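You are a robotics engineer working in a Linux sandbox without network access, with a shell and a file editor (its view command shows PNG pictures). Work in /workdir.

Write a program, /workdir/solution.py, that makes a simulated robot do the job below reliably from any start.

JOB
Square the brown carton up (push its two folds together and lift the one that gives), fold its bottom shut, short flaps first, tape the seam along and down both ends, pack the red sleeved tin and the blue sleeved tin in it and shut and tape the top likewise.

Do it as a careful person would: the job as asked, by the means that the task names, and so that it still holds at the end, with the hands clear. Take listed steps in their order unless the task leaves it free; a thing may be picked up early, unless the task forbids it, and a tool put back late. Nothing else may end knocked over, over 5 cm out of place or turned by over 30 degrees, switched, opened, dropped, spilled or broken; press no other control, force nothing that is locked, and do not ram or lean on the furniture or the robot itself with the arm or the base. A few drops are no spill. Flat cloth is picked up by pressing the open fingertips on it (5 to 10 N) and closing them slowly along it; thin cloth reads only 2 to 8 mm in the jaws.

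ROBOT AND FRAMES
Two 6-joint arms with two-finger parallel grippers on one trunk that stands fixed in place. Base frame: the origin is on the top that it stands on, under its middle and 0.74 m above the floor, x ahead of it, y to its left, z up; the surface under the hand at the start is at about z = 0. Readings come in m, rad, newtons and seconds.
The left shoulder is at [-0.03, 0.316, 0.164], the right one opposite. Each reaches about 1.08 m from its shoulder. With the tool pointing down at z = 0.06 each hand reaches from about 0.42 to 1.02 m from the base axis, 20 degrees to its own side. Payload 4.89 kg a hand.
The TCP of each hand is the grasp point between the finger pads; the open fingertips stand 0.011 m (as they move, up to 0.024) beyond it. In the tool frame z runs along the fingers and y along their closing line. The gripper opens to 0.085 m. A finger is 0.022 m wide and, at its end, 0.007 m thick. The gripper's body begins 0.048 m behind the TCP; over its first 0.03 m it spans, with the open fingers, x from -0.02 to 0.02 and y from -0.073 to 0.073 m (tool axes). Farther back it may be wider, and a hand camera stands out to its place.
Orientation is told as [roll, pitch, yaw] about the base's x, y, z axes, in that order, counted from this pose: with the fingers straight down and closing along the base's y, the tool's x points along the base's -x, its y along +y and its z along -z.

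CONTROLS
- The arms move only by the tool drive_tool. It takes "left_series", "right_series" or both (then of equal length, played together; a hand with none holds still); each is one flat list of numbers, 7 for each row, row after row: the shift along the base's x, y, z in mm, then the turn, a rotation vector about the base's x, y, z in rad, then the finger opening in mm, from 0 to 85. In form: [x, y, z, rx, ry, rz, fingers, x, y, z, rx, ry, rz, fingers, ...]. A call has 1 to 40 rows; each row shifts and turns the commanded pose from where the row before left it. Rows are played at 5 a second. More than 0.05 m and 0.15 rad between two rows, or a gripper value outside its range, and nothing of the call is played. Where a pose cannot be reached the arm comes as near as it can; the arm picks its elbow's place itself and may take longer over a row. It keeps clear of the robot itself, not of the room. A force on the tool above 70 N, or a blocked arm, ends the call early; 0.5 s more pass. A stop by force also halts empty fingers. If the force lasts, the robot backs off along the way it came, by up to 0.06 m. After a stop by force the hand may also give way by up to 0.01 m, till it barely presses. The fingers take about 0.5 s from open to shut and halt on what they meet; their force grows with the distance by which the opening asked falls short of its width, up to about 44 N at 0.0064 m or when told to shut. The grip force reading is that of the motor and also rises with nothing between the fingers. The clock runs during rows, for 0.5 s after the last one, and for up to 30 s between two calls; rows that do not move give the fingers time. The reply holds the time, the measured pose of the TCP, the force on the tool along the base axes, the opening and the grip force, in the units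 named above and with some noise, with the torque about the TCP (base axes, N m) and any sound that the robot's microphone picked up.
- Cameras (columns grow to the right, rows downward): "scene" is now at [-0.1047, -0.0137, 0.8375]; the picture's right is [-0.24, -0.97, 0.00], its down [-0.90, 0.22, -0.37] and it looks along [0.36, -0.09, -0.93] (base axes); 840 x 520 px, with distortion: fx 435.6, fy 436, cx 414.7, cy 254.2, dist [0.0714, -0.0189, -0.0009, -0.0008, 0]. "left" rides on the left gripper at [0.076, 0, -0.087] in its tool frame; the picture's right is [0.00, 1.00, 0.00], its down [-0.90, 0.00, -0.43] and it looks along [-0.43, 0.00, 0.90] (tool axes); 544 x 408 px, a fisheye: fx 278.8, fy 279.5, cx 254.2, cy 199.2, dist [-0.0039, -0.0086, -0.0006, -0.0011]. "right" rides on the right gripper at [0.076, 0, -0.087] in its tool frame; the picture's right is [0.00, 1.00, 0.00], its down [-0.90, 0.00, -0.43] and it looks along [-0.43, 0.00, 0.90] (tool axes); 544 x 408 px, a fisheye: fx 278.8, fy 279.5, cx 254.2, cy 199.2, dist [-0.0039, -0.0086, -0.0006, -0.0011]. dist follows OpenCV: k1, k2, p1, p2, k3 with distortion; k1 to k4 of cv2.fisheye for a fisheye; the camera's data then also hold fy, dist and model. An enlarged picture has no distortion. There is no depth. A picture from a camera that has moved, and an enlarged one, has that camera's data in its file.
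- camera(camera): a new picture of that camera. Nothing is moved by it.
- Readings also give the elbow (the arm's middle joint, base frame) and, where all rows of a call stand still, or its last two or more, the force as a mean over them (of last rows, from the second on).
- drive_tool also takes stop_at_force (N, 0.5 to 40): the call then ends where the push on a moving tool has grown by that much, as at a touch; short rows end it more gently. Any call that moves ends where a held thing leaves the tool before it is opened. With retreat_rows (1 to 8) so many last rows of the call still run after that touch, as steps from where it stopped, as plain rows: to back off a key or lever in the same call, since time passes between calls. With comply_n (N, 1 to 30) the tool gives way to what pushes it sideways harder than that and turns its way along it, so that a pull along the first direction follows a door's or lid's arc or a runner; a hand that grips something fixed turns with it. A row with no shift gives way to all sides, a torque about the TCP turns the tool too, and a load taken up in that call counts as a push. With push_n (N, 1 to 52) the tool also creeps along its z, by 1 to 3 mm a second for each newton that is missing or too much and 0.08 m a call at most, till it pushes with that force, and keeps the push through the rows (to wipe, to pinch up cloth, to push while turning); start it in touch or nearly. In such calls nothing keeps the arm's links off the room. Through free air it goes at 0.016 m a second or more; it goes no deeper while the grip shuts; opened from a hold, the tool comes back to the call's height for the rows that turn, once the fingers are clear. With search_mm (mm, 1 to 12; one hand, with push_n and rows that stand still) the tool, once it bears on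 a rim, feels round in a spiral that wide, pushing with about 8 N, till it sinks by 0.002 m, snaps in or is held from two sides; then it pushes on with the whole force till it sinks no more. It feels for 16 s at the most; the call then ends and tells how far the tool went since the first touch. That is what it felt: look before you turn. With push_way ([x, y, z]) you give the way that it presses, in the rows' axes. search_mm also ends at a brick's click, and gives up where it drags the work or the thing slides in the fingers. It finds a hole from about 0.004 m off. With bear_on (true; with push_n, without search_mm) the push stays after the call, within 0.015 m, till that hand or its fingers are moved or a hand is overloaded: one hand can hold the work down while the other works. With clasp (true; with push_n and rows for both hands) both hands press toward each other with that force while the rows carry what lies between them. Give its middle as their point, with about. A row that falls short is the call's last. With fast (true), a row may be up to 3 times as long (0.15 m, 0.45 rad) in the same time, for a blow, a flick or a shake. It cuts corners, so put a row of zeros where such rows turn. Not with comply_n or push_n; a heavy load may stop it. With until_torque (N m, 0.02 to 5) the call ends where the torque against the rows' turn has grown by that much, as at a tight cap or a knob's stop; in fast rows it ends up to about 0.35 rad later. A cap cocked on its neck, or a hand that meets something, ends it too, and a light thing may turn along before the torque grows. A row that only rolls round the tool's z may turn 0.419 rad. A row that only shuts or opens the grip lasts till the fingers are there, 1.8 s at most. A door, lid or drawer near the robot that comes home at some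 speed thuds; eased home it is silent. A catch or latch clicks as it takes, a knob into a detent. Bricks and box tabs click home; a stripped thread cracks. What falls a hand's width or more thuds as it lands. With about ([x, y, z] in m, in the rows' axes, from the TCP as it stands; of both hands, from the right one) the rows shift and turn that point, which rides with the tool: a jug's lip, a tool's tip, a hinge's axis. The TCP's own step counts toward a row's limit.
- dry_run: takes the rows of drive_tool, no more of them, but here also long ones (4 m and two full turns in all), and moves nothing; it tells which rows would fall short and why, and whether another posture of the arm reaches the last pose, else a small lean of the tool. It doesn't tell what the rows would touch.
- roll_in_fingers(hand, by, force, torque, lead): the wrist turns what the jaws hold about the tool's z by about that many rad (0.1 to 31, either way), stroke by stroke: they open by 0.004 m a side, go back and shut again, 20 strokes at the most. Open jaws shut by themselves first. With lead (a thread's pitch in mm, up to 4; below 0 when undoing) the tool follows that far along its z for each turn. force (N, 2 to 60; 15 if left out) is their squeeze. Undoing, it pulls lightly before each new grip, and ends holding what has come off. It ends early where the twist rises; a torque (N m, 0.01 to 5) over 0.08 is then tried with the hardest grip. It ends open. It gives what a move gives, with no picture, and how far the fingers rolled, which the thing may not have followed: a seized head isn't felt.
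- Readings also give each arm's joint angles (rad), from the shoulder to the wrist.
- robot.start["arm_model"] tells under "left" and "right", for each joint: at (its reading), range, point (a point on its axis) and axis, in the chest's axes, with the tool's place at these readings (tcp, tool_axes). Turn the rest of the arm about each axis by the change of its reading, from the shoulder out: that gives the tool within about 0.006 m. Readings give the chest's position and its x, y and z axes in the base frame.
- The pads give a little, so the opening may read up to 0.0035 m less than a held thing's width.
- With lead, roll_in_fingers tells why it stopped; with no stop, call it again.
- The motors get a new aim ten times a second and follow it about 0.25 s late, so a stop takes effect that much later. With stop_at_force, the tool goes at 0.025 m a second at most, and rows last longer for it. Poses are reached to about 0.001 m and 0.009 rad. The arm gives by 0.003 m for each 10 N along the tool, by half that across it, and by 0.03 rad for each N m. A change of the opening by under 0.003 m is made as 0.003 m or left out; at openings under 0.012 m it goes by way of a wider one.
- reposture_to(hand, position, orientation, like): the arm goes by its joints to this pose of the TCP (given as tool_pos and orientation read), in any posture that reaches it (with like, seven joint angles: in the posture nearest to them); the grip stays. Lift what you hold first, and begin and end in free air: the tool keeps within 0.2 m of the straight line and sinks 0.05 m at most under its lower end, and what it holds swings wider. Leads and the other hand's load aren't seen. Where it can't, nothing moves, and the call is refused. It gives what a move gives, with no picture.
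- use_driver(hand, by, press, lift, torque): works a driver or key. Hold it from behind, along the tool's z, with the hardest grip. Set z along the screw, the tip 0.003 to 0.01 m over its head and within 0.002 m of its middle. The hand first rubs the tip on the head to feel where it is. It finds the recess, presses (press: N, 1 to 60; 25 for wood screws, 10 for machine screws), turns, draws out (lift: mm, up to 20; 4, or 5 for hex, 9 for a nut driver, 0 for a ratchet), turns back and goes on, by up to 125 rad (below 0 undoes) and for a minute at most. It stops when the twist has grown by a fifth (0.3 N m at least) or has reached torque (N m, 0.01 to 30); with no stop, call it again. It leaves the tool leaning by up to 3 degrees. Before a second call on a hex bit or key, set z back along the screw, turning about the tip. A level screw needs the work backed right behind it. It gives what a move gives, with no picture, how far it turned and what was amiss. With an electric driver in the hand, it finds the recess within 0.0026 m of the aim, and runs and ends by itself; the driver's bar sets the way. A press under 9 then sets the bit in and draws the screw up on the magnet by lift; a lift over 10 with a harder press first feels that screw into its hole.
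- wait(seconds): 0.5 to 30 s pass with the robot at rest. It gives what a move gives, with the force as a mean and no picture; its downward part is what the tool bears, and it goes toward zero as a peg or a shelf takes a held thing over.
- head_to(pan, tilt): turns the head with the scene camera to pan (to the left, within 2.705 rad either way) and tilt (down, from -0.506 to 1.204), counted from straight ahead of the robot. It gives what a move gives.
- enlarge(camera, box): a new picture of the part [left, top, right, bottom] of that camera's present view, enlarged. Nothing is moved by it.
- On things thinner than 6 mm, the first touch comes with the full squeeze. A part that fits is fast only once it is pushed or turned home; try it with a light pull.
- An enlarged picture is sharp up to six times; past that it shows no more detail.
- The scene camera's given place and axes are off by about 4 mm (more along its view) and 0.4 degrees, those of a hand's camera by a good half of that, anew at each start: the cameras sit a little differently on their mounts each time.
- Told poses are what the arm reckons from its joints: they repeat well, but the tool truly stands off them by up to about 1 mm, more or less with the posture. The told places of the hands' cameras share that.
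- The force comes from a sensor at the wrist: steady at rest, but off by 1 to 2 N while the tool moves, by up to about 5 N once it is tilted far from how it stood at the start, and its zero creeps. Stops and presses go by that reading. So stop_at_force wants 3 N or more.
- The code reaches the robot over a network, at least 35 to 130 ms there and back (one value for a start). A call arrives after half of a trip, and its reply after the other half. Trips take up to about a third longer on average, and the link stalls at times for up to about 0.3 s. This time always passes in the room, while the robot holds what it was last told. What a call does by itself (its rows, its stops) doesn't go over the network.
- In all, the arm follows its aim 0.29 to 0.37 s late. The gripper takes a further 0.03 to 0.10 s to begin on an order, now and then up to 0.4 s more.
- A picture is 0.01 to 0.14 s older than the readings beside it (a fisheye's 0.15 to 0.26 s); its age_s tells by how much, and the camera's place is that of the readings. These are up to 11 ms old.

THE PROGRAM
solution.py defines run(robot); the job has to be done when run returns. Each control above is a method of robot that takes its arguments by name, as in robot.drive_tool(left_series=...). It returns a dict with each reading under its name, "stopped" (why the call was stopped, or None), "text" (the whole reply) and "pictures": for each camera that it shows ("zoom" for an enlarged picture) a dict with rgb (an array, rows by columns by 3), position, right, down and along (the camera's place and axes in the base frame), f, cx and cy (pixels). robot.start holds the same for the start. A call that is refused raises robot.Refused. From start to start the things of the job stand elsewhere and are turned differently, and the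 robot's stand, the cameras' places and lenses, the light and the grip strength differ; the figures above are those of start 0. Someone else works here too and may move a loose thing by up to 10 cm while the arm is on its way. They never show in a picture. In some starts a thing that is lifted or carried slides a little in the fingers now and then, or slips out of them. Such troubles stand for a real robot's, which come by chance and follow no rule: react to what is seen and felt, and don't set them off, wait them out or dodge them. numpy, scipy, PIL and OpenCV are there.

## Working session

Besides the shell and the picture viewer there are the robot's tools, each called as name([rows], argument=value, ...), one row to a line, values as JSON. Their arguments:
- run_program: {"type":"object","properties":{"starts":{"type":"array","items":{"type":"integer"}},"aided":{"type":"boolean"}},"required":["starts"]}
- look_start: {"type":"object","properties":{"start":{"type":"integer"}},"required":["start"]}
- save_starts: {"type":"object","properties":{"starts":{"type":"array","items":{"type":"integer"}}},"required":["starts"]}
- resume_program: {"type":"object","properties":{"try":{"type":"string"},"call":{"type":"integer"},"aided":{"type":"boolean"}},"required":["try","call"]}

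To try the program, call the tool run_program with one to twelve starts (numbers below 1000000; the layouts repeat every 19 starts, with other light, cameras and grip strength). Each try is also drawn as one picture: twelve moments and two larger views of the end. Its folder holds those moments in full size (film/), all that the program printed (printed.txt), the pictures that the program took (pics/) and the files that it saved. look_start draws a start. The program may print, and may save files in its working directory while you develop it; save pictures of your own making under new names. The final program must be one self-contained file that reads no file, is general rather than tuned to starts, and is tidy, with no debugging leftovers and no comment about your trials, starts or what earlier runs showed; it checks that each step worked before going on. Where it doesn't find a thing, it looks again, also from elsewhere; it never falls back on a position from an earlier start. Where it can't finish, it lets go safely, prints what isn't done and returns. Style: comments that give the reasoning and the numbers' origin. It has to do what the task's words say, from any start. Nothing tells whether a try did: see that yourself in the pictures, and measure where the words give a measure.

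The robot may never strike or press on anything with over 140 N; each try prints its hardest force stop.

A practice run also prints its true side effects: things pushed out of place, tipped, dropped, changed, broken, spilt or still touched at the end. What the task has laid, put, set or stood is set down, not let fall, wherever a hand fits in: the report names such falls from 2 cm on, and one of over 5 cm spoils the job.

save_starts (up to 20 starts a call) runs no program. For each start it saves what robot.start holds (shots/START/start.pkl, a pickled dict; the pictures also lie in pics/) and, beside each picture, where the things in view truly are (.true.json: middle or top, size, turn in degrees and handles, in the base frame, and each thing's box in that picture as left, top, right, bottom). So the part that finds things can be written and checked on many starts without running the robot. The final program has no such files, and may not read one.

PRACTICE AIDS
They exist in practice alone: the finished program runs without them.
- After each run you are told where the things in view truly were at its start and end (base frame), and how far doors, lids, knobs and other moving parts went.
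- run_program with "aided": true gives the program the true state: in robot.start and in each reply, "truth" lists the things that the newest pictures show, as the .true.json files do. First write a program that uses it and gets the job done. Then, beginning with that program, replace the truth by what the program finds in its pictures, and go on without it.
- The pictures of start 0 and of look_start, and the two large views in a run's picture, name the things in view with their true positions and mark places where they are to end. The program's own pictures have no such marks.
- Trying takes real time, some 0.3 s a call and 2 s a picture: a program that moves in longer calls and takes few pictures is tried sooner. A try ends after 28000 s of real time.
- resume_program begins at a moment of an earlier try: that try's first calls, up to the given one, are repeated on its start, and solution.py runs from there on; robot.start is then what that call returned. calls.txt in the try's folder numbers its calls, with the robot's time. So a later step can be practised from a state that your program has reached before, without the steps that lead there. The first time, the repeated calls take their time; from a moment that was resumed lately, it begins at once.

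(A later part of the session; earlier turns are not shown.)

```bash
cd /workdir; python - <<'E'
p='/workdir/src/e_job.py'; s=open(p).read()
s=s.replace('''            rolls = self.standing_up(lying_box(ends[k]), taping_site)
''','''            rolls = self.standing_up(lying_box(ends[k]), taping_site)
            self.cell.choose_pair(pairs[k][:1], 0.05, pairs[k][1:], 0.05, "carton")
''')
open(p,'w').write(s)
E
cat > /tmp/d5.py <<'E'
import sys,traceback; sys.path.insert(0,'/tmp')
from k1 import *
ob=S.Planner.best
def best(c,f,what,count=25):
    def g(x):
        d=x if np.isscalar(x) else mm(x[0])+(' %s'%x[1] if np.isscalar(x[1]) else '')
        try: m=f(x); print('  ',what[:12],d,[round(y.room*1000) for y in m]); return m
        except S.Trouble as e:
            fr=[y.name for y in traceback.extract_tb(e.__traceback__)][2:]
            if fr[:1]!=['rolling'] or V: print('  ',what[:12],d,'X',fr)
            raise
    return ob(c,g,what,count)
S.Planner.best=staticmethod(best); V=0
for k in map(int,sys.argv[1:]):
    c,places=cell_for(k); job=S.Job(kmock.Rob(k)); job.cell=c; job.plan=S.Planner(c)
    for n,p in places.items(): job.set_place(n,p)
    try: job.choose_sites()
    except S.Trouble as e: print(e); continue
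    for n in S.TINS: print(n,[(mm(a),round(b*1000)) for a,b in zip(*[x[:4] for x in job.plan.parking(n,np.array([S.on_table(*spot) for spot in product(S.sweep(-0.04, 0.56, 0.012), S.sweep(-0.2, 0.35, 0.012), (0, 45, 90, 135))]),S.PACKING_GRIPS,job.reserved)])])
    import draw
    im=draw.draw(S,job); xs=np.arange(0.75,-0.15,-0.0025); ys=np.arange(0.6,-0.95,-0.0025); P=np.stack(np.meshgrid(xs,ys,indexing='ij'),-1)
    im[S.map_value(S.map_of(job.reserved),P)<0,1]//=2; cv2.imwrite('/tmp/r%d.png'%k,im)
E
OMP_NUM_THREADS=1 python /tmp/d5.py 6 13 14 | cut -c1-200
```

```text
   to tape the  (320 -116 55.0) X ['handing_over']
   to tape the  (335 -116 45.0) X ['long_folding', 'choose_pair']
   to tape the  (335 -116 55.0) [37, 22, 36, 24, 24, 22, 22, 24, 19, 27, 29, 33, 24, 24, 14, 14, 23, 18, 12, 12, 4]
   to tape the  (335 -116 55.0) [33, 26, 36, 24, 24, 22, 22, 24, 19, 22, 38, 33, 24, 24, 14, 14, 23, 18, 12, 12, 4]
   to tape the  (335 -116 55.0) X ['handing_over']
   to tape the  (320 -130 55.0) [33, 21, 30, 24, 24, 30, 30, 19, 19, 23, 20, 28, 26, 26, 23, 23, 19, 19, 12, 12, 4]
   to tape the  (320 -130 55.0) X ['handing_over']
   to tape the  (335 -130 45.0) X ['long_folding', 'choose_pair']
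   to tape the  (320 -144 45.0) X ['long_folding', 'choose_pair']
   to tape the  (350 -116 55.0) [45, 21, 37, 24, 24, 14, 14, 32, 18, 27, 30, 38, 24, 24, 5, 5, 32, 18, 12, 12, 4]
   to tape the  (350 -116 55.0) [44, 22, 37, 24, 24, 14, 14, 32, 18, 27, 36, 38, 24, 24, 5, 5, 32, 18, 12, 12, 4]
   to tape the  (350 -116 55.0) [45, 23, 37, 24, 24, 14, 14, 32, 18, 27, 21, 38, 24, 24, 5, 5, 32, 18, 12, 12, 4]
   to tape the  (335 -130 55.0) [45, 20, 39, 24, 24, 22, 22, 24, 19, 35, 21, 31, 24, 24, 15, 15, 24, 18, 12, 12, 4]
   to tape the  (335 -130 55.0) [40, 20, 39, 24, 24, 22, 22, 24, 19, 28, 29, 31, 24, 24, 15, 15, 24, 18, 12, 12, 4]
   to tape the  (335 -130 55.0) X ['handing_over']
   to tape the  (305 -144 55.0) X ['handing_over']
   to tape the  (350 -130 45.0) X ['long_folding', 'choose_pair']
   to tape the  (350 -130 45.0) X ['long_folding', 'choose_pair']
   to tape the  (350 -130 45.0) X ['long_folding', 'choose_pair']
   to tape the  (320 -144 55.0) [41, 20, 45, 24, 24, 30, 30, 19, 19, 25, 22, 27, 9, 9, 20, 20, 19, 19, 12, 12, 4]
   to tape the  (320 -144 55.0) X ['handing_over']
   to tape the  (335 -144 45.0) X ['long_folding', 'choose_pair']
   to tape the  (335 -144 45.0) X ['long_folding', 'choose_pair']
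   to tape the  (350 -130 55.0) [45, 20, 39, 24, 24, 18, 18, 32, 18, 42, 22, 35, 24, 24, 4, 4, 32, 18, 12, 12, 4]
   to tape the  (350 -130 55.0) [45, 24, 39, 24, 24, 18, 18, 32, 18, 29, 31, 35, 24, 24, 4, 4, 32, 18, 12, 12, 4]
   to turn the  (330 -120 25.0) 1 X ['shifting', 'rolling']
   to turn the  (306 -120 25.0) 1 X ['shifting', 'rolling']
   to turn the  (282 -120 25.0) 1 X ['shifting', 'rolling']
   to turn the  (258 -120 25.0) 1 X ['shifting', 'rolling']
   to turn the  (258 -120 5.0) 1 X ['shifting', 'rolling']
   to turn the  (258 -160 25.0) 1 X ['shifting', 'rolling']
   to turn the  (258 -160 5.0) 1 X ['shifting', 'rolling']
   to turn the  (258 -160 5.0) -1 X ['shifting', 'rolling']
   to turn the  (234 -120 5.0) 1 X ['shifting', 'rolling']
   to turn the  (234 -160 25.0) 1 X ['shifting', 'rolling']
   to turn the  (234 -160 5.0) 1 X ['shifting', 'rolling']
   to turn the  (234 -160 5.0) -1 X ['shifting', 'rolling']
   to turn the  (258 -200 25.0) 1 X ['shifting', 'rolling']
   to turn the  (258 -200 25.0) -1 X ['shifting', 'rolling']
   to turn the  (258 -200 5.0) 1 X ['shifting', 'rolling']
   to turn the  (234 -200 25.0) 1 X ['shifting', 'rolling']
   to turn the  (210 -160 25.0) 1 X ['shifting', 'rolling']
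   to turn the  (210 -160 5.0) 1 X ['shifting', 'rolling']
no room to turn the box over
   to tape the  (305 -18 45.0) [23, 33, 45, 24, 24, 21, 21, 45, 18, 23, 33, 21, 24, 24, 15, 15, 27, 18, 12, 12, 16]
   to turn the  (305 -18 45.0) 1 [11, 11, 5, 5, 19, 19, 32, 16]
   to turn the  (282 0 25.0) 1 [12, 12, 4, 4, 19, 19, 32, 16]
   to turn the  (282 -40 5.0) 1 [22, 22, 10, 10, 19, 19, 21, 15]
   to turn the  (282 -40 5.0) -1 [11, 11, 1, 1, 19, 19, 21, 15]
   to turn the  (258 0 25.0) 1 [12, 12, 4, 4, 19, 19, 25, 16]
   to turn the  (258 -40 25.0) 1 [23, 23, 7, 7, 19, 19, 32, 15]
   to turn the  (258 -40 5.0) 1 [13, 13, 7, 7, 19, 19, 25, 15]
   to turn the  (234 -40 25.0) 1 [24, 24, 7, 7, 19, 19, 29, 15]
   to turn the  (258 -80 25.0) 1 [27, 27, 19, 19, 19, 19, 27, 17]
   to square th 318 [15, 15, 1, 1, 32]
   to square th 295 X ['standing_up', 'rolling', 'moving']
   to square th 296 [7, 7, 1, 1, 30]
   to square th 298 X ['standing_up', 'rolling']
   to square th 156 X ['standing_up', 'rolling']
   to square th 275 X ['standing_up', 'rolling']
   to square th 316 [1, 1, 4, 5, 30]
   to square th 158 X ['standing_up', 'rolling']
   to square th 276 X ['standing_up', 'rolling']
   to square th 278 X ['standing_up', 'rolling']
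red tin [('(-40 135 0.0)', 27), ('(-40 135 45.0)', 27), ('(-40 135 90.0)', 21), ('(-40 135 135.0)', 25)]
blue tin [('(-40 135 0.0)', 27), ('(-40 135 45.0)', 27), ('(-40 135 90.0)', 21), ('(-40 135 135.0)', 25)]
   to tape the  (305 -18 45.0) [23, 33, 45, 24, 24, 20, 20, 45, 18, 23, 33, 21, 24, 24, 14, 14, 40, 18, 12, 12, 16]
   to turn the  (305 -18 45.0) 1 [11, 11, 5, 5, 24, 24, 25, 16]
   to turn the  (306 0 25.0) 1 [11, 12, 4, 4, 16, 18, 16, 16]
   to turn the  (282 0 25.0) 1 [12, 12, 4, 4, 18, 18, 22, 16]
   to turn the  (258 0 25.0) 1 [12, 12, 4, 4, 18, 18, 25, 16]
   to turn the  (234 -40 25.0) 1 [24, 24, 7, 7, 18, 18, 25, 16]
   to turn the  (234 -80 25.0) 1 [20, 20, 18, 18, 14, 20, 15, 16]
   to square th 343 [15, 15, 1, 1, 25]
   to square th 406 X ['standing_up', 'rolling']
   to square th 405 X ['standing_up', 'rolling']
   to square th 320 X ['standing_up', 'rolling', 'moving']
   to square th 321 [7, 7, 1, 1, 25]
   to square th 718 X ['standing_up', 'rolling']
   to square th 261 X ['standing_up', 'rolling']
   to square th 819 X ['choose_pair']
   to square th 815 X ['standing_up', 'rolling']
   to square th 323 X ['standing_up', 'rolling']
   to square th 817 X ['standing_up', 'rolling']
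   to square th 263 X ['standing_up', 'rolling']
   to square th 816 X ['standing_up', 'rolling']
   to square th 156 X ['standing_up', 'rolling']
   to square th 300 X ['standing_up', 'rolling']
   to square th 703 X ['standing_up', 'rolling']
   to square th 341 [1, 1, 4, 5, 25]
   to square th 158 X ['standing_up', 'rolling']
   to square th 716 X ['standing_up', 'rolling']
   to square th 301 X ['standing_up', 'rolling']
   to square th 281 X ['standing_up', 'rolling']
   to square th 303 X ['standing_up', 'rolling']
   to square th 283 X ['standing_up', 'rolling']
red tin [('(-40 135 0.0)', 27), ('(-40 135 45.0)', 27), ('(-40 135 90.0)', 21), ('(-40 135 135.0)', 25)]
blue tin [('(-40 135 0.0)', 27), ('(-40 135 45.0)', 27), ('(-40 135 90.0)', 21), ('(-40 135 135.0)', 25)]
```

```bash
cd /workdir; cat > /tmp/d6.py <<'E'
import sys,traceback; sys.path.insert(0,'/tmp')
from k1 import *
orig=S.Cell.choose_pair
def cp(c,lm,lo,rm,ro,work):
    o=''
    for arm,ms,op in((c.left,lm,lo),(c.right,rm,ro)):
        r=c.rate(arm,ms,op,work=work,beside=S.NO_LOAD); k=r.argmax(); o+=' | %s op%.0f #%d %s'%(arm.side[0],op*1000,k,why(c,arm,ms[k].poses,op,work=work))
    print('    ',o); return orig(c,lm,lo,rm,ro,work)
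S.Cell.choose_pair=cp
def t(f):
    try: print('  ->',round(S.least_room(*f())*1000))
    except S.Trouble as e: print('  ->',e)
if __name__=='__main__':
  c,places=cell_for(13); P=S.Planner(c)
  for end in((0.22,-0.14,-70),(0.25,-0.14,-80),(0.25,-0.14,-90),(0.22,-0.1,-90),(0.25,-0.18,-90)):
    for sh in((0.03,0.05,0),(0,0,0)):
        print(end,sh); t(lambda: P.rolling(S.lying_box(S.on_table(*end)),X,-1,sh))
  c,places=cell_for(6); P=S.Planner(c); print(6)
  for site in((0.335,-0.116,55),(0.32,-0.13,55)):
    t(lambda: P.shifting(S.upside_down(S.on_table(*site),(-1,)),S.on_table(0.258,-0.16,5)))
  gun=places['gun']; c.blocks['gun']=S.blocks_of('gun',gun); print([why(c,c.right,S.reaching(gun,g),0.05,work='gun') for g in S.FETCH_GRIPS])
E
OMP_NUM_THREADS=1 python /tmp/d6.py | cut -c1-400
```

```text
(0.22, -0.14, -70) (0.03, 0.05, 0)
      | l op60 #13 links-post@1:10 block-box@2:31 | r op0 #13 w3-bench@1:9 block-box@2:12
      | l op0 #1 j3@0:34 block-box@2:39 | r op60 #13 links-shoulder@0:-131 w2-bench@15:-49
  -> 6
(0.22, -0.14, -70) (0, 0, 0)
      | l op60 #13 block-box@16:10 links-post@1:10 | r op0 #13 w3-bench@1:9 block-box@2:12
      | l op0 #1 j3@0:34 block-box@2:39 | r op60 #13 links-shoulder@0:-131 w3-bench@18:-50
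  -> 6
(0.25, -0.14, -80) (0.03, 0.05, 0)
      | l op60 #1 block-box@2:32 j3@0:36 | r op0 #11 upper-box@0:9 links-clutter@1:68
      | l op0 #0 j3@0:45 block-box@2:46 | r op60 #13 links-shoulder@0:-187 w2-bench@15:-44
  -> 6
(0.25, -0.14, -80) (0, 0, 0)
      | l op60 #1 block-box@2:32 j3@0:36 | r op0 #11 upper-box@0:9 links-clutter@1:68
      | l op0 #0 j3@0:45 block-box@2:46 | r op60 #13 links-shoulder@0:-187 w3-bench@16:-49
  -> 6
(0.25, -0.14, -90) (0.03, 0.05, 0)
      | l op60 #3 block-box@2:39 j3@0:41 | r op0 #3 upper-box@2:10 w2-bench@17:43
      | l op0 #0 block-box@2:46 cam-clutter@1:49 | r op60 #0 unreach0
  -> 10
(0.25, -0.14, -90) (0, 0, 0)
      | l op60 #1 j3@0:29 block-box@2:32 | r op0 #8 upper-box@2:12 links-shoulder@0:26
      | l op0 #0 block-box@2:46 cam-clutter@1:49 | r op60 #0 unreach0
  -> 10
(0.22, -0.1, -90) (0.03, 0.05, 0)
      | l op60 #11 j3@0:21 block-box@2:21 | r op0 #13 block-box@2:12 links-shoulder@0:65
      | l op0 #10 block-box@2:39 j3@0:53 | r op60 #0 unreach0
  -> 12
(0.22, -0.1, -90) (0, 0, 0)
      | l op60 #11 j3@0:21 block-box@2:21 | r op0 #13 block-box@2:12 links-shoulder@0:65
      | l op0 #10 block-box@2:39 j3@0:53 | r op60 #0 unreach0
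  -> 12
(0.25, -0.18, -90) (0.03, 0.05, 0)
      | l op60 #8 cam-clutter@1:39 j3@0:45 | r op0 #11 upper-box@2:-26 links-shoulder@1:-11
      | l op0 #0 block-box@2:46 cam-clutter@1:60 | r op60 #0 unreach0
  -> the arms have no room to roll the box
(0.25, -0.18, -90) (0, 0, 0)
      | l op60 #8 j5@15:38 cam-clutter@1:39 | r op0 #8 upper-box@2:-21 links-shoulder@3:26
      | l op0 #0 block-box@2:46 cam-clutter@1:60 | r op60 #0 unreach0
  -> the arms have no room to roll the box
6
      | l op60 #0 block-box@16:57 cam-post@1:71 | r op0 #11 cam-bench@1:-28 w3-bench@0:-20
      | l op0 #10 block-box@16:62 upper-clutter@0:85 | r op60 #11 cam-bench@0:-25 w3-bench@0:6
  -> the arms have no room to roll the box
      | l op60 #10 block-box@16:56 cam-post@1:78 | r op0 #11 cam-bench@0:-19 w3-bench@0:-5
      | l op0 #10 block-box@16:60 w2-post@0:78 | r op60 #11 cam-bench@0:-11 w3-bench@0:21
  -> the arms have no room to roll the box
['w2-upper@1:-3 j3@1:15', 'w2-upper@1:-3 j3@1:15', 'w2-upper@1:1 cam-gun@1:9', 'w2-upper@1:1 j3@1:16', 'w1-base@1:-0 j3@1:16', 'w1-base@1:-0 j3@1:16', 'cam-gun@1:-13 cam-gun@1:-3', 'w2-upper@1:4 block-gun@1:11']
```

```bash
cd /workdir; python - <<'E'
p='/workdir/src/e_job.py'; s=open(p).read()
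s=s.replace("((22, -0.054), (30, -0.058), (12, -0.05), (40, -0.07))","((22, -0.054), (30, -0.058), (12, -0.05), (0, -0.045), (40, -0.07))")
s=s.replace('''        middle, half, about = box.frame[:3, 3], OUTER @ axis, box.frame[:3, :3] @ axis
''','''        # A box that is only shifted can be taken higher up, by steeper hands.
        middle, cones = (box.frame[:3, 3], (56, 48, 64)) if sense else (box.frame[:3, 3] + Z * 0.025, (64, 72, 78))
        half, about = OUTER @ axis, box.frame[:3, :3] @ axis
''').replace("for cone in (56, 48, 64) for swing","for cone in cones for swing")
s=s.replace('moves_of, "to square the carton")','moves_of, "to square the carton", 100)')
s=s.replace("sweep(-0.2, 0.14, 0.02), (-90, -80, -70, -60, -100))]","sweep(-0.24, 0.14, 0.02), (-90, -83, -76, -68, -60, -100))]").replace("(0, 0.04, -0.04, 0.08, -0.08)))","(0, 0.04, -0.04, 0.08, -0.08, -0.12)))")
open(p,'w').write(s)
E
OMP_NUM_THREADS=1 python /tmp/d5.py 6 13 14 | grep -v " X " | cut -c1-200 | grep -v "to tape"; W=420 dev/kall.sh 6 13 14 0
```

```text
   to turn the  (330 -120 25.0) 1 [21, 27, 7, 7, 21, 23, 21, 18]
   to turn the  (306 -120 25.0) 1 [20, 20, 7, 7, 21, 23, 21, 18]
   to turn the  (282 -120 25.0) 1 [23, 23, 2, 2, 21, 23, 21, 18]
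   to turn the  (258 -120 25.0) 1 [23, 23, 2, 2, 21, 23, 21, 18]
   to turn the  (258 -120 5.0) 1 [23, 23, 5, 5, 21, 27, 21, 18]
   to turn the  (258 -160 25.0) 1 [22, 22, 5, 5, 21, 27, 21, 18]
   to turn the  (258 -160 5.0) 1 [23, 23, 14, 14, 21, 27, 21, 18]
   to square th 1063 [14, 14, 0, 0, 21]
   to square th 1044 [2, 2, 2, 2, 21]
   to square th 504 [1, 1, 1, 1, 21]
red tin [('(-40 135 0.0)', 27), ('(-40 135 45.0)', 27), ('(-40 135 90.0)', 21), ('(-40 135 135.0)', 25)]
blue tin [('(-40 135 0.0)', 27), ('(-40 135 45.0)', 27), ('(-40 135 90.0)', 21), ('(-40 135 135.0)', 25)]
   to turn the  (305 -18 45.0) 1 [11, 11, 5, 5, 32, 45, 32, 16]
   to turn the  (282 0 25.0) 1 [12, 12, 4, 4, 29, 45, 32, 16]
   to turn the  (282 -40 5.0) 1 [22, 22, 10, 10, 21, 45, 21, 15]
   to turn the  (282 -40 5.0) -1 [11, 11, 1, 1, 21, 45, 21, 15]
   to turn the  (258 0 25.0) 1 [12, 12, 4, 4, 25, 45, 25, 16]
   to turn the  (258 -40 25.0) 1 [23, 23, 7, 7, 32, 45, 32, 15]
   to turn the  (258 -40 5.0) 1 [13, 13, 7, 7, 25, 45, 25, 15]
   to turn the  (234 -40 25.0) 1 [24, 24, 7, 7, 28, 45, 29, 15]
   to turn the  (258 -80 25.0) 1 [27, 27, 19, 19, 27, 45, 27, 17]
   to square th 549 [13, 13, 9, 9, 32]
   to square th 1041 [4, 4, 19, 19, 30]
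   to square th 547 [3, 3, 1, 1, 30]
red tin [('(-40 135 0.0)', 27), ('(-40 135 45.0)', 27), ('(-40 135 90.0)', 21), ('(-40 135 135.0)', 25)]
blue tin [('(-40 135 0.0)', 27), ('(-40 135 45.0)', 27), ('(-40 135 90.0)', 21), ('(-40 135 135.0)', 25)]
   to turn the  (305 -18 45.0) 1 [11, 11, 5, 5, 27, 32, 25, 16]
   to turn the  (306 0 25.0) 1 [11, 12, 4, 4, 16, 32, 16, 16]
   to turn the  (282 0 25.0) 1 [12, 12, 4, 4, 22, 32, 22, 16]
   to turn the  (258 0 25.0) 1 [12, 12, 4, 4, 25, 32, 25, 16]
   to turn the  (234 -40 25.0) 1 [24, 24, 7, 7, 25, 32, 25, 16]
   to turn the  (234 -80 25.0) 1 [20, 20, 18, 18, 14, 32, 15, 16]
   to square th 1520 [20, 20, 11, 11, 25]
   to square th 1009 [16, 16, 2, 2, 25]
   to square th 1518 [24, 24, 3, 3, 25]
   to square th 985 [21, 21, 2, 2, 25]
   to square th 1011 [16, 16, 2, 2, 25]
   to square th 1059 [13, 13, 11, 11, 25]
   to square th 1035 [12, 12, 2, 2, 25]
   to square th 984 [8, 8, 9, 9, 25]
   to square th 1508 [7, 7, 6, 6, 25]
   to square th 1033 [5, 5, 17, 17, 25]
   to square th 960 [4, 4, 2, 2, 25]
   to square th 1083 [4, 4, 19, 19, 25]
   to square th 531 [2, 2, 7, 7, 25]
red tin [('(-40 135 0.0)', 27), ('(-40 135 45.0)', 27), ('(-40 135 90.0)', 21), ('(-40 135 135.0)', 25)]
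blue tin [('(-40 135 0.0)', 27), ('(-40 135 45.0)', 27), ('(-40 135 90.0)', 21), ('(-40 135 135.0)', 25)]
0 OK sim 747 s 270 calls cpu 20  W[0.3,-0.02,45.0] S[0.28,-0.14,-83.0,0] T[0.33,-0.04,25.0]+1 14s gun[0.18,-0.22,135.0] b33 tins[[-0.04,0.21,-135.0],[0.07,0.12,135.0]]  
6 OK sim 760 s 268 calls cpu 14  W[0.32,-0.12,55.0] S[0.28,-0.22,-83.0,0] T[0.26,-0.16,5.0]+1 8s gun[0.26,-0.36,180.0] b33 tins[[-0.04,0.13,90.0],[0.07,0.13,90.0]] {'square the c': 2, 'stand it bot': 2} [('long flaps', ['fold_long_flaps', 'play'], (-0.012, 'fingers-Ofingers', 'left')), ('long flaps', ['fold_long_flaps', 'play'], (-0.008, 'fingers-Ofingers', 'left'))]
13 OK sim 764 s 270 calls cpu 18  W[0.3,-0.02,45.0] S[0.19,-0.06,-68.0,0.08] T[0.26,-0.08,25.0]+1 12s gun[0.32,-0.54,-120.0] b33 tins[[-0.04,0.22,45.0],[0.04,0.13,0.0]]  
14 OK sim 762 s 270 calls cpu 17  W[0.3,-0.02,45.0] S[0.22,-0.06,-76.0,0.08] T[0.23,-0.08,25.0]+1 11s gun[0.34,-0.52,-105.0] b33 tins[[-0.04,0.22,45.0],[0.04,0.13,0.0]]  
```

```bash
cd /workdir
cat >> /tmp/x.py <<'E'
_b=Cell.begin
def _begin(c,*moves,**k):
    _b(c,*moves,**k); fr=_tb.extract_stack()[-2].name
    if fr in('pick','hold_down'): return
    c.wait(0.5)
    for m in moves: SPY.camera(camera=m.arm.side,debug=True)
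    j=SPY.job; t=SPY.new.get('brown carton'); log('   begin rooms',[round(m.room*1000) for m in moves],t and (t['centre'],t['yaw']))
Cell.begin=_begin
_p=Job.pick
def _pick(s,arm,*a):
    r=_p(s,arm,*a); s.cell.wait(0.5); SPY.camera(camera=arm.side,debug=True); return r
Job.pick=_pick
E
sed -i 's/^def _tape(s): .*/def _tape(s): _t(s); _peek(s)/' /tmp/x.py; python dev/build.py dev /tmp/x.py
```

```text
(no output)
```

run_program(starts=[38,42,48,51], aided=true)

```text
start 38: the program ran to its end; ended at 208 s after 90 calls; force stops 0; side effects: none; picture: runs/052_start38/film.png
truly, at the start (base frame, m): brown carton middle [0.188, -0.232, 0.002], turned -116.0 degrees; red sleeved tin middle [0.139, 0.017, 0.021], turned -73.0 degrees; brown carton inside top [0.148, -0.212, 0.079], turned -116.0 degrees; blue sleeved tin middle [0.326, 0.025, 0.021], turned -56.0 degrees; leaflet middle [0.551, -0.326, 0.133], turned -90.0 degrees; round pie tin middle [0.565, 0.055, 0.023], turned -90.0 degrees; round pie tin middle [0.57, -0.65, 0.023], turned -90.0 degrees; end handle middle [0.375, 0.157, 0.009], turned -90.0 degrees; round pie tin middle [0.57, 0.18, 0.023], turned -90.0 degrees; red tape gun middle [0.21, -0.597, 0.029], turned -13.0 degrees; thumb nut middle [0.274, 0.145, 0.018], turned -90.0 degrees; brown carton back top flap middle [0.202, -0.405, 0.011], turned to 0.0 degrees (shut 90.0, open 0.0); brown carton left top flap middle [0.276, -0.247, 0.008], turned to 0.0 degrees (shut 90.0, open 0.0); end handle middle [0.375, 0.232, 0.009], turned -90.0 degrees; thumb nut middle [0.231, 0.145, 0.018], turned -90.0 degrees; tack pin middle [0.274, 0.2, 0.025], turned -90.0 degrees
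truly, at the end (base frame, m): brown carton middle [0.282, -0.142, 0.002], turned -85.0 degrees; red sleeved tin middle [-0.04, 0.218, 0.021], turned 135.0 degrees; brown carton inside top [0.237, -0.146, 0.079], turned -85.0 degrees; blue sleeved tin middle [0.056, 0.12, 0.021], turned 45.0 degrees
truly, parts that move: brown carton back top flap turns from 90 (shut) to 0 (open) degrees: 0 at the start, 0 to 0 on the way, 0 at the end; brown carton left top flap turns from 90 (shut) to 0 (open) degrees: 0 at the start, 0 to 0 on the way, 0 at the end; brown carton left wall turns from 90 (shut) to 0 (open) degrees: 2 at the start, 2 to 2 on the way, 2 at the end; brown carton left bottom flap turns from 90 (shut) to 0 (open) degrees: 0 at the start, 0 to 0 on the way, 0 at the end; brown carton front bottom flap turns from 90 (shut) to 0 (open) degrees: 0 at the start, 0 to 0.1 on the way, 0.1 at the end; brown carton front top flap turns from 90 (shut) to 0 (open) degrees: 0 at the start, 0 to 0.1 on the way, 0.1 at the end; brown carton back wall turns from 90 (shut) to 0 (open) degrees: 178 at the start, 178 to 178 on the way, 178 at the end; brown carton back bottom flap turns from 90 (shut) to 0 (open) degrees: 0 at the start, 0 to 0 on the way, 0 at the end
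TROUBLE in 5 stand it bottom up : box far off [('stand_bottom_up', 1623), ('roll', 1620), ('_look', 1917), ('look_at_box', 1612), ('_box', 1864)]
steps 0@0 1@6 2@6 3@45 4@56 5@75 real 158

start 42: the program ran to its end; ended at 55 s after 26 calls; force stops 0; side effects: order tin red is still touched; picture: runs/052_start42/film.png
truly, at the start (base frame, m): brown carton middle [0.212, -0.233, 0.002], turned -58.0 degrees; red sleeved tin middle [0.155, -0.039, 0.021], turned 139.0 degrees; brown carton inside top [0.174, -0.257, 0.079], turned -58.0 degrees; blue sleeved tin middle [0.411, -0.003, 0.021], turned -76.0 degrees; red tape gun middle [0.258, -0.601, 0.029], turned 30.0 degrees; round pie tin middle [0.615, 0.005, 0.023], turned -90.0 degrees; round pie tin middle [0.62, 0.13, 0.023], turned -90.0 degrees; leaflet middle [0.572, -0.31, 0.133], turned -89.0 degrees; brown carton right wall middle [0.304, -0.383, 0.004], turned to 2.0 degrees (shut 90.0, open 0.0); brown carton right bottom flap middle [0.231, -0.427, 0.004], turned to -0.0 degrees (shut 90.0, open 0.0); end handle middle [0.425, 0.107, 0.009], turned -90.0 degrees; brown carton back wall middle [0.29, -0.361, 0.011], turned to 178.0 degrees (shut 90.0, open 0.0); brown carton back bottom flap middle [0.215, -0.408, 0.011], turned to 0.0 degrees (shut 90.0, open 0.0); round pie tin middle [0.62, -0.7, 0.023], turned -90.0 degrees; brown carton back top flap middle [0.366, -0.314, 0.011], turned to 0.0 degrees (shut 90.0, open 0.0); thumb nut middle [0.324, 0.095, 0.018], turned -90.0 degrees
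truly, at the end (base frame, m): brown carton middle [0.212, -0.233, 0.002], turned -58.0 degrees; red sleeved tin middle [0.249, -0.035, 0.021], turned 136.0 degrees; brown carton inside top [0.174, -0.257, 0.079], turned -58.0 degrees; blue sleeved tin middle [0.1, 0.123, 0.021], turned -45.0 degrees; thumb nut middle [0.195, 0.095, 0.018], turned -90.0 degrees; thumb nut middle [0.238, 0.095, 0.018], turned -90.0 degrees; brown carton left top flap middle [0.271, -0.167, 0.008], turned to 0.0 degrees (shut 90.0, open 0.0); brown carton left wall middle [0.198, -0.212, 0.008], turned to 2.0 degrees (shut 90.0, open 0.0); thumb nut middle [0.281, 0.095, 0.018], turned -90.0 degrees; tack pin middle [0.195, 0.15, 0.025], turned -90.0 degrees; brown carton front top flap middle [0.287, -0.187, 0.002], turned to 0.0 degrees (shut 90.0, open 0.0); brown carton left bottom flap middle [0.126, -0.257, 0.008], turned to 0.0 degrees (shut 90.0, open 0.0); brown carton front bottom flap middle [0.136, -0.28, 0.002], turned to 0.0 degrees (shut 90.0, open 0.0); end handle middle [0.425, 0.107, 0.009], turned -90.0 degrees; end handle middle [0.425, 0.182, 0.009], turned -90.0 degrees; brown carton back top flap middle [0.366, -0.314, 0.011], turned to 0.0 degrees (shut 90.0, open 0.0)
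truly, parts that move: brown carton right wall turns from 90 (shut) to 0 (open) degrees: 2 at the start, 2 to 2 on the way, 2 at the end; brown carton right bottom flap turns from 90 (shut) to 0 (open) degrees: -0 at the start, -0 to -0 on the way, -0 at the end; brown carton back wall turns from 90 (shut) to 0 (open) degrees: 178 at the start, 178 to 178 on the way, 178 at the end; brown carton back bottom flap turns from 90 (shut) to 0 (open) degrees: 0 at the start, 0 to 0 on the way, 0 at the end; brown carton back top flap turns from 90 (shut) to 0 (open) degrees: 0 at the start, 0 to 0 on the way, 0 at the end; brown carton left top flap turns from 90 (shut) to 0 (open) degrees: 0 at the start, 0 to 0 on the way, 0 at the end; brown carton front top flap turns from 90 (shut) to 0 (open) degrees: 0 at the start, 0 to 0 on the way, 0 at the end; brown carton left wall turns from 90 (shut) to 0 (open) degrees: 2 at the start, 2 to 2 on the way, 2 at the end
TROUBLE in 2 clear a place : a move was stopped (stopped in row 9 (left hand): the force on the tool changed by as much as was asked; the commanded pose now lies on the row's line, as far along as the tool got) [('park_tins', 1556), ('carry', 1536), ('_pick', 1929), ('pick', 1511), ('drive', 492)]
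steps 0@0 1@6 2@6 real 66

start 48: the program ran to its end; ended at 498 s after 222 calls; force stops 0; side effects: none; picture: runs/052_start48/film.png
truly, at the start (base frame, m): brown carton middle [0.331, 0.018, 0.002], turned -94.0 degrees; red sleeved tin middle [0.183, 0.247, 0.021], turned 105.0 degrees; brown carton inside top [0.286, 0.021, 0.079], turned -94.0 degrees; blue sleeved tin middle [0.397, 0.302, 0.021], turned -60.0 degrees; leaflet middle [0.584, -0.051, 0.133], turned -88.0 degrees; round pie tin middle [0.62, 0.43, 0.023], turned -90.0 degrees; leaflet middle [0.597, 0.75, 0.133], turned -90.0 degrees; end handle middle [0.425, 0.482, 0.009], turned -90.0 degrees; brown carton back top flap middle [0.41, -0.137, 0.011], turned to 0.0 degrees (shut 90.0, open 0.0); brown carton front top flap middle [0.419, 0.012, 0.002], turned to 0.0 degrees (shut 90.0, open 0.0); brown carton left top flap middle [0.417, 0.038, 0.008], turned to 0.0 degrees (shut 90.0, open 0.0); end handle middle [0.425, 0.407, 0.009], turned -90.0 degrees; tack pin middle [0.324, 0.495, 0.025], turned -90.0 degrees; tack pin middle [0.324, 0.45, 0.025], turned -90.0 degrees; round pie tin middle [0.615, 0.305, 0.023], turned -90.0 degrees; flat strap middle [0.466, 0.75, 0.015], turned -90.0 degrees
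truly, at the end (base frame, m): brown carton middle [0.162, -0.036, 0.127], turned -121.0 degrees; red sleeved tin middle [0.114, 0.187, 0.021], turned 2.0 degrees; blue sleeved tin middle [0.397, 0.302, 0.021], turned -60.0 degrees; brown carton back bottom flap middle [0.267, -0.1, 0.201], turned to 51.7 degrees (shut 90.0, open 0.0); brown carton right bottom flap middle [0.194, -0.13, 0.175], turned to 87.1 degrees (shut 90.0, open 0.0)
truly, parts that move: brown carton back top flap turns from 90 (shut) to 0 (open) degrees: 0 at the start, 0 to 2.4 on the way, 0.8 at the end; brown carton front top flap turns from 90 (shut) to 0 (open) degrees: 0 at the start, -0.3 to 1.6 on the way, 1.2 at the end; brown carton left top flap turns from 90 (shut) to 0 (open) degrees: 0 at the start, 0 to 0 on the way, 0 at the end; brown carton left bottom flap turns from 90 (shut) to 0 (open) degrees: 0 at the start, 0 to 116.1 on the way, 87.1 at the end; brown carton front bottom flap turns from 90 (shut) to 0 (open) degrees: 0 at the start, 0 to 90.3 on the way, 51.6 at the end; brown carton left wall turns from 90 (shut) to 0 (open) degrees: 2 at the start, 2 to 135 on the way, 89.9 at the end; brown carton back bottom flap turns from 90 (shut) to 0 (open) degrees: 0 at the start, 0 to 90.3 on the way, 51.7 at the end; brown carton back wall turns from 90 (shut) to 0 (open) degrees: 178 at the start, 45 to 178 on the way, 90.1 at the end
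TROUBLE in 11 turn the box over : box far off [('turn_over', 1631), ('roll', 1620), ('_look', 1917), ('look_at_box', 1612), ('_box', 1864)]
steps 0@0 1@6 2@6 3@20 4@44 5@63 6@77 7@88 8@102 9@112 10@144 11@207 real 436

start 51: the program ran to its end; ended at 181 s after 92 calls; force stops 0; side effects: none; picture: runs/052_start51/film.png
truly, at the start (base frame, m): brown carton middle [0.281, -0.216, 0.002], turned -113.0 degrees; red sleeved tin middle [0.181, 0.02, 0.021], turned -172.0 degrees; brown carton inside top [0.24, -0.199, 0.079], turned -113.0 degrees; blue sleeved tin middle [0.428, 0.068, 0.021], turned 66.0 degrees; leaflet middle [0.522, -0.263, 0.133], turned -98.0 degrees; round pie tin middle [0.565, 0.055, 0.023], turned -90.0 degrees; brown carton back top flap middle [0.305, -0.389, 0.011], turned to 0.0 degrees (shut 90.0, open 0.0); end handle middle [0.375, 0.157, 0.009], turned -90.0 degrees; round pie tin middle [0.57, 0.18, 0.023], turned -90.0 degrees; brown carton front top flap middle [0.363, -0.251, 0.002], turned to 0.0 degrees (shut 90.0, open 0.0); brown carton left top flap middle [0.369, -0.226, 0.008], turned to 0.0 degrees (shut 90.0, open 0.0); thumb nut middle [0.274, 0.145, 0.018], turned -90.0 degrees; round pie tin middle [0.57, -0.65, 0.023], turned -90.0 degrees; end handle middle [0.375, 0.232, 0.009], turned -90.0 degrees; tack pin middle [0.274, 0.2, 0.025], turned -90.0 degrees; brown carton back wall middle [0.223, -0.355, 0.011], turned to 178.0 degrees (shut 90.0, open 0.0)
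truly, at the end (base frame, m): brown carton middle [0.212, -0.066, 0.002], turned -80.0 degrees; red sleeved tin middle [-0.039, 0.219, 0.021], turned 135.0 degrees; brown carton inside top [0.168, -0.074, 0.079], turned -80.0 degrees; blue sleeved tin middle [0.042, 0.135, 0.021], turned -90.0 degrees
truly, parts that move: brown carton back top flap turns from 90 (shut) to 0 (open) degrees: 0 at the start, 0 to 0 on the way, 0 at the end; brown carton front top flap turns from 90 (shut) to 0 (open) degrees: 0 at the start, 0 to 0.1 on the way, 0.1 at the end; brown carton left top flap turns from 90 (shut) to 0 (open) degrees: 0 at the start, 0 to 0 on the way, 0 at the end; brown carton back wall turns from 90 (shut) to 0 (open) degrees: 178 at the start, 178 to 178 on the way, 178 at the end; brown carton left bottom flap turns from 90 (shut) to 0 (open) degrees: 0 at the start, 0 to 0.4 on the way, 0.3 at the end; brown carton front bottom flap turns from 90 (shut) to 0 (open) degrees: 0 at the start, 0 to 0.1 on the way, 0.1 at the end; brown carton left wall turns from 90 (shut) to 0 (open) degrees: 2 at the start, 2 to 2 on the way, 2 at the end; brown carton back bottom flap turns from 90 (shut) to 0 (open) degrees: 0 at the start, 0 to 0 on the way, 0 at the end
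TROUBLE in 3 slide the carton there : could not slide the carton to a free place [('drag_carton', 1575)]
steps 0@0 1@6 2@6 3@47 real 155
```

```bash
cd /workdir; ls; wc -l src/*.py dev/*.py dev/*.sh
```

```text
__pycache__
dev
pics
runs
shots
solution.py
src
start0
v
   203 src/a_geo.py
   359 src/b_arm.py
    94 src/c_things.py
   400 src/d_see.py
   744 src/e_job.py
    26 dev/build.py
    14 dev/draw.py
     2 dev/kin.py
    73 dev/kmock.py
    19 dev/lay.py
    22 dev/maps.py
    48 dev/mock.py
    20 dev/mont.py
    41 dev/see.py
    98 dev/spy.py
    80 dev/stub.py
    17 dev/surv.py
     8 dev/tops.py
    13 dev/wall.py
   334 dev/xlib.py
     3 dev/kall.sh
     4 dev/l.sh
     4 dev/mk.sh
     3 dev/t.sh
  2629 total
```

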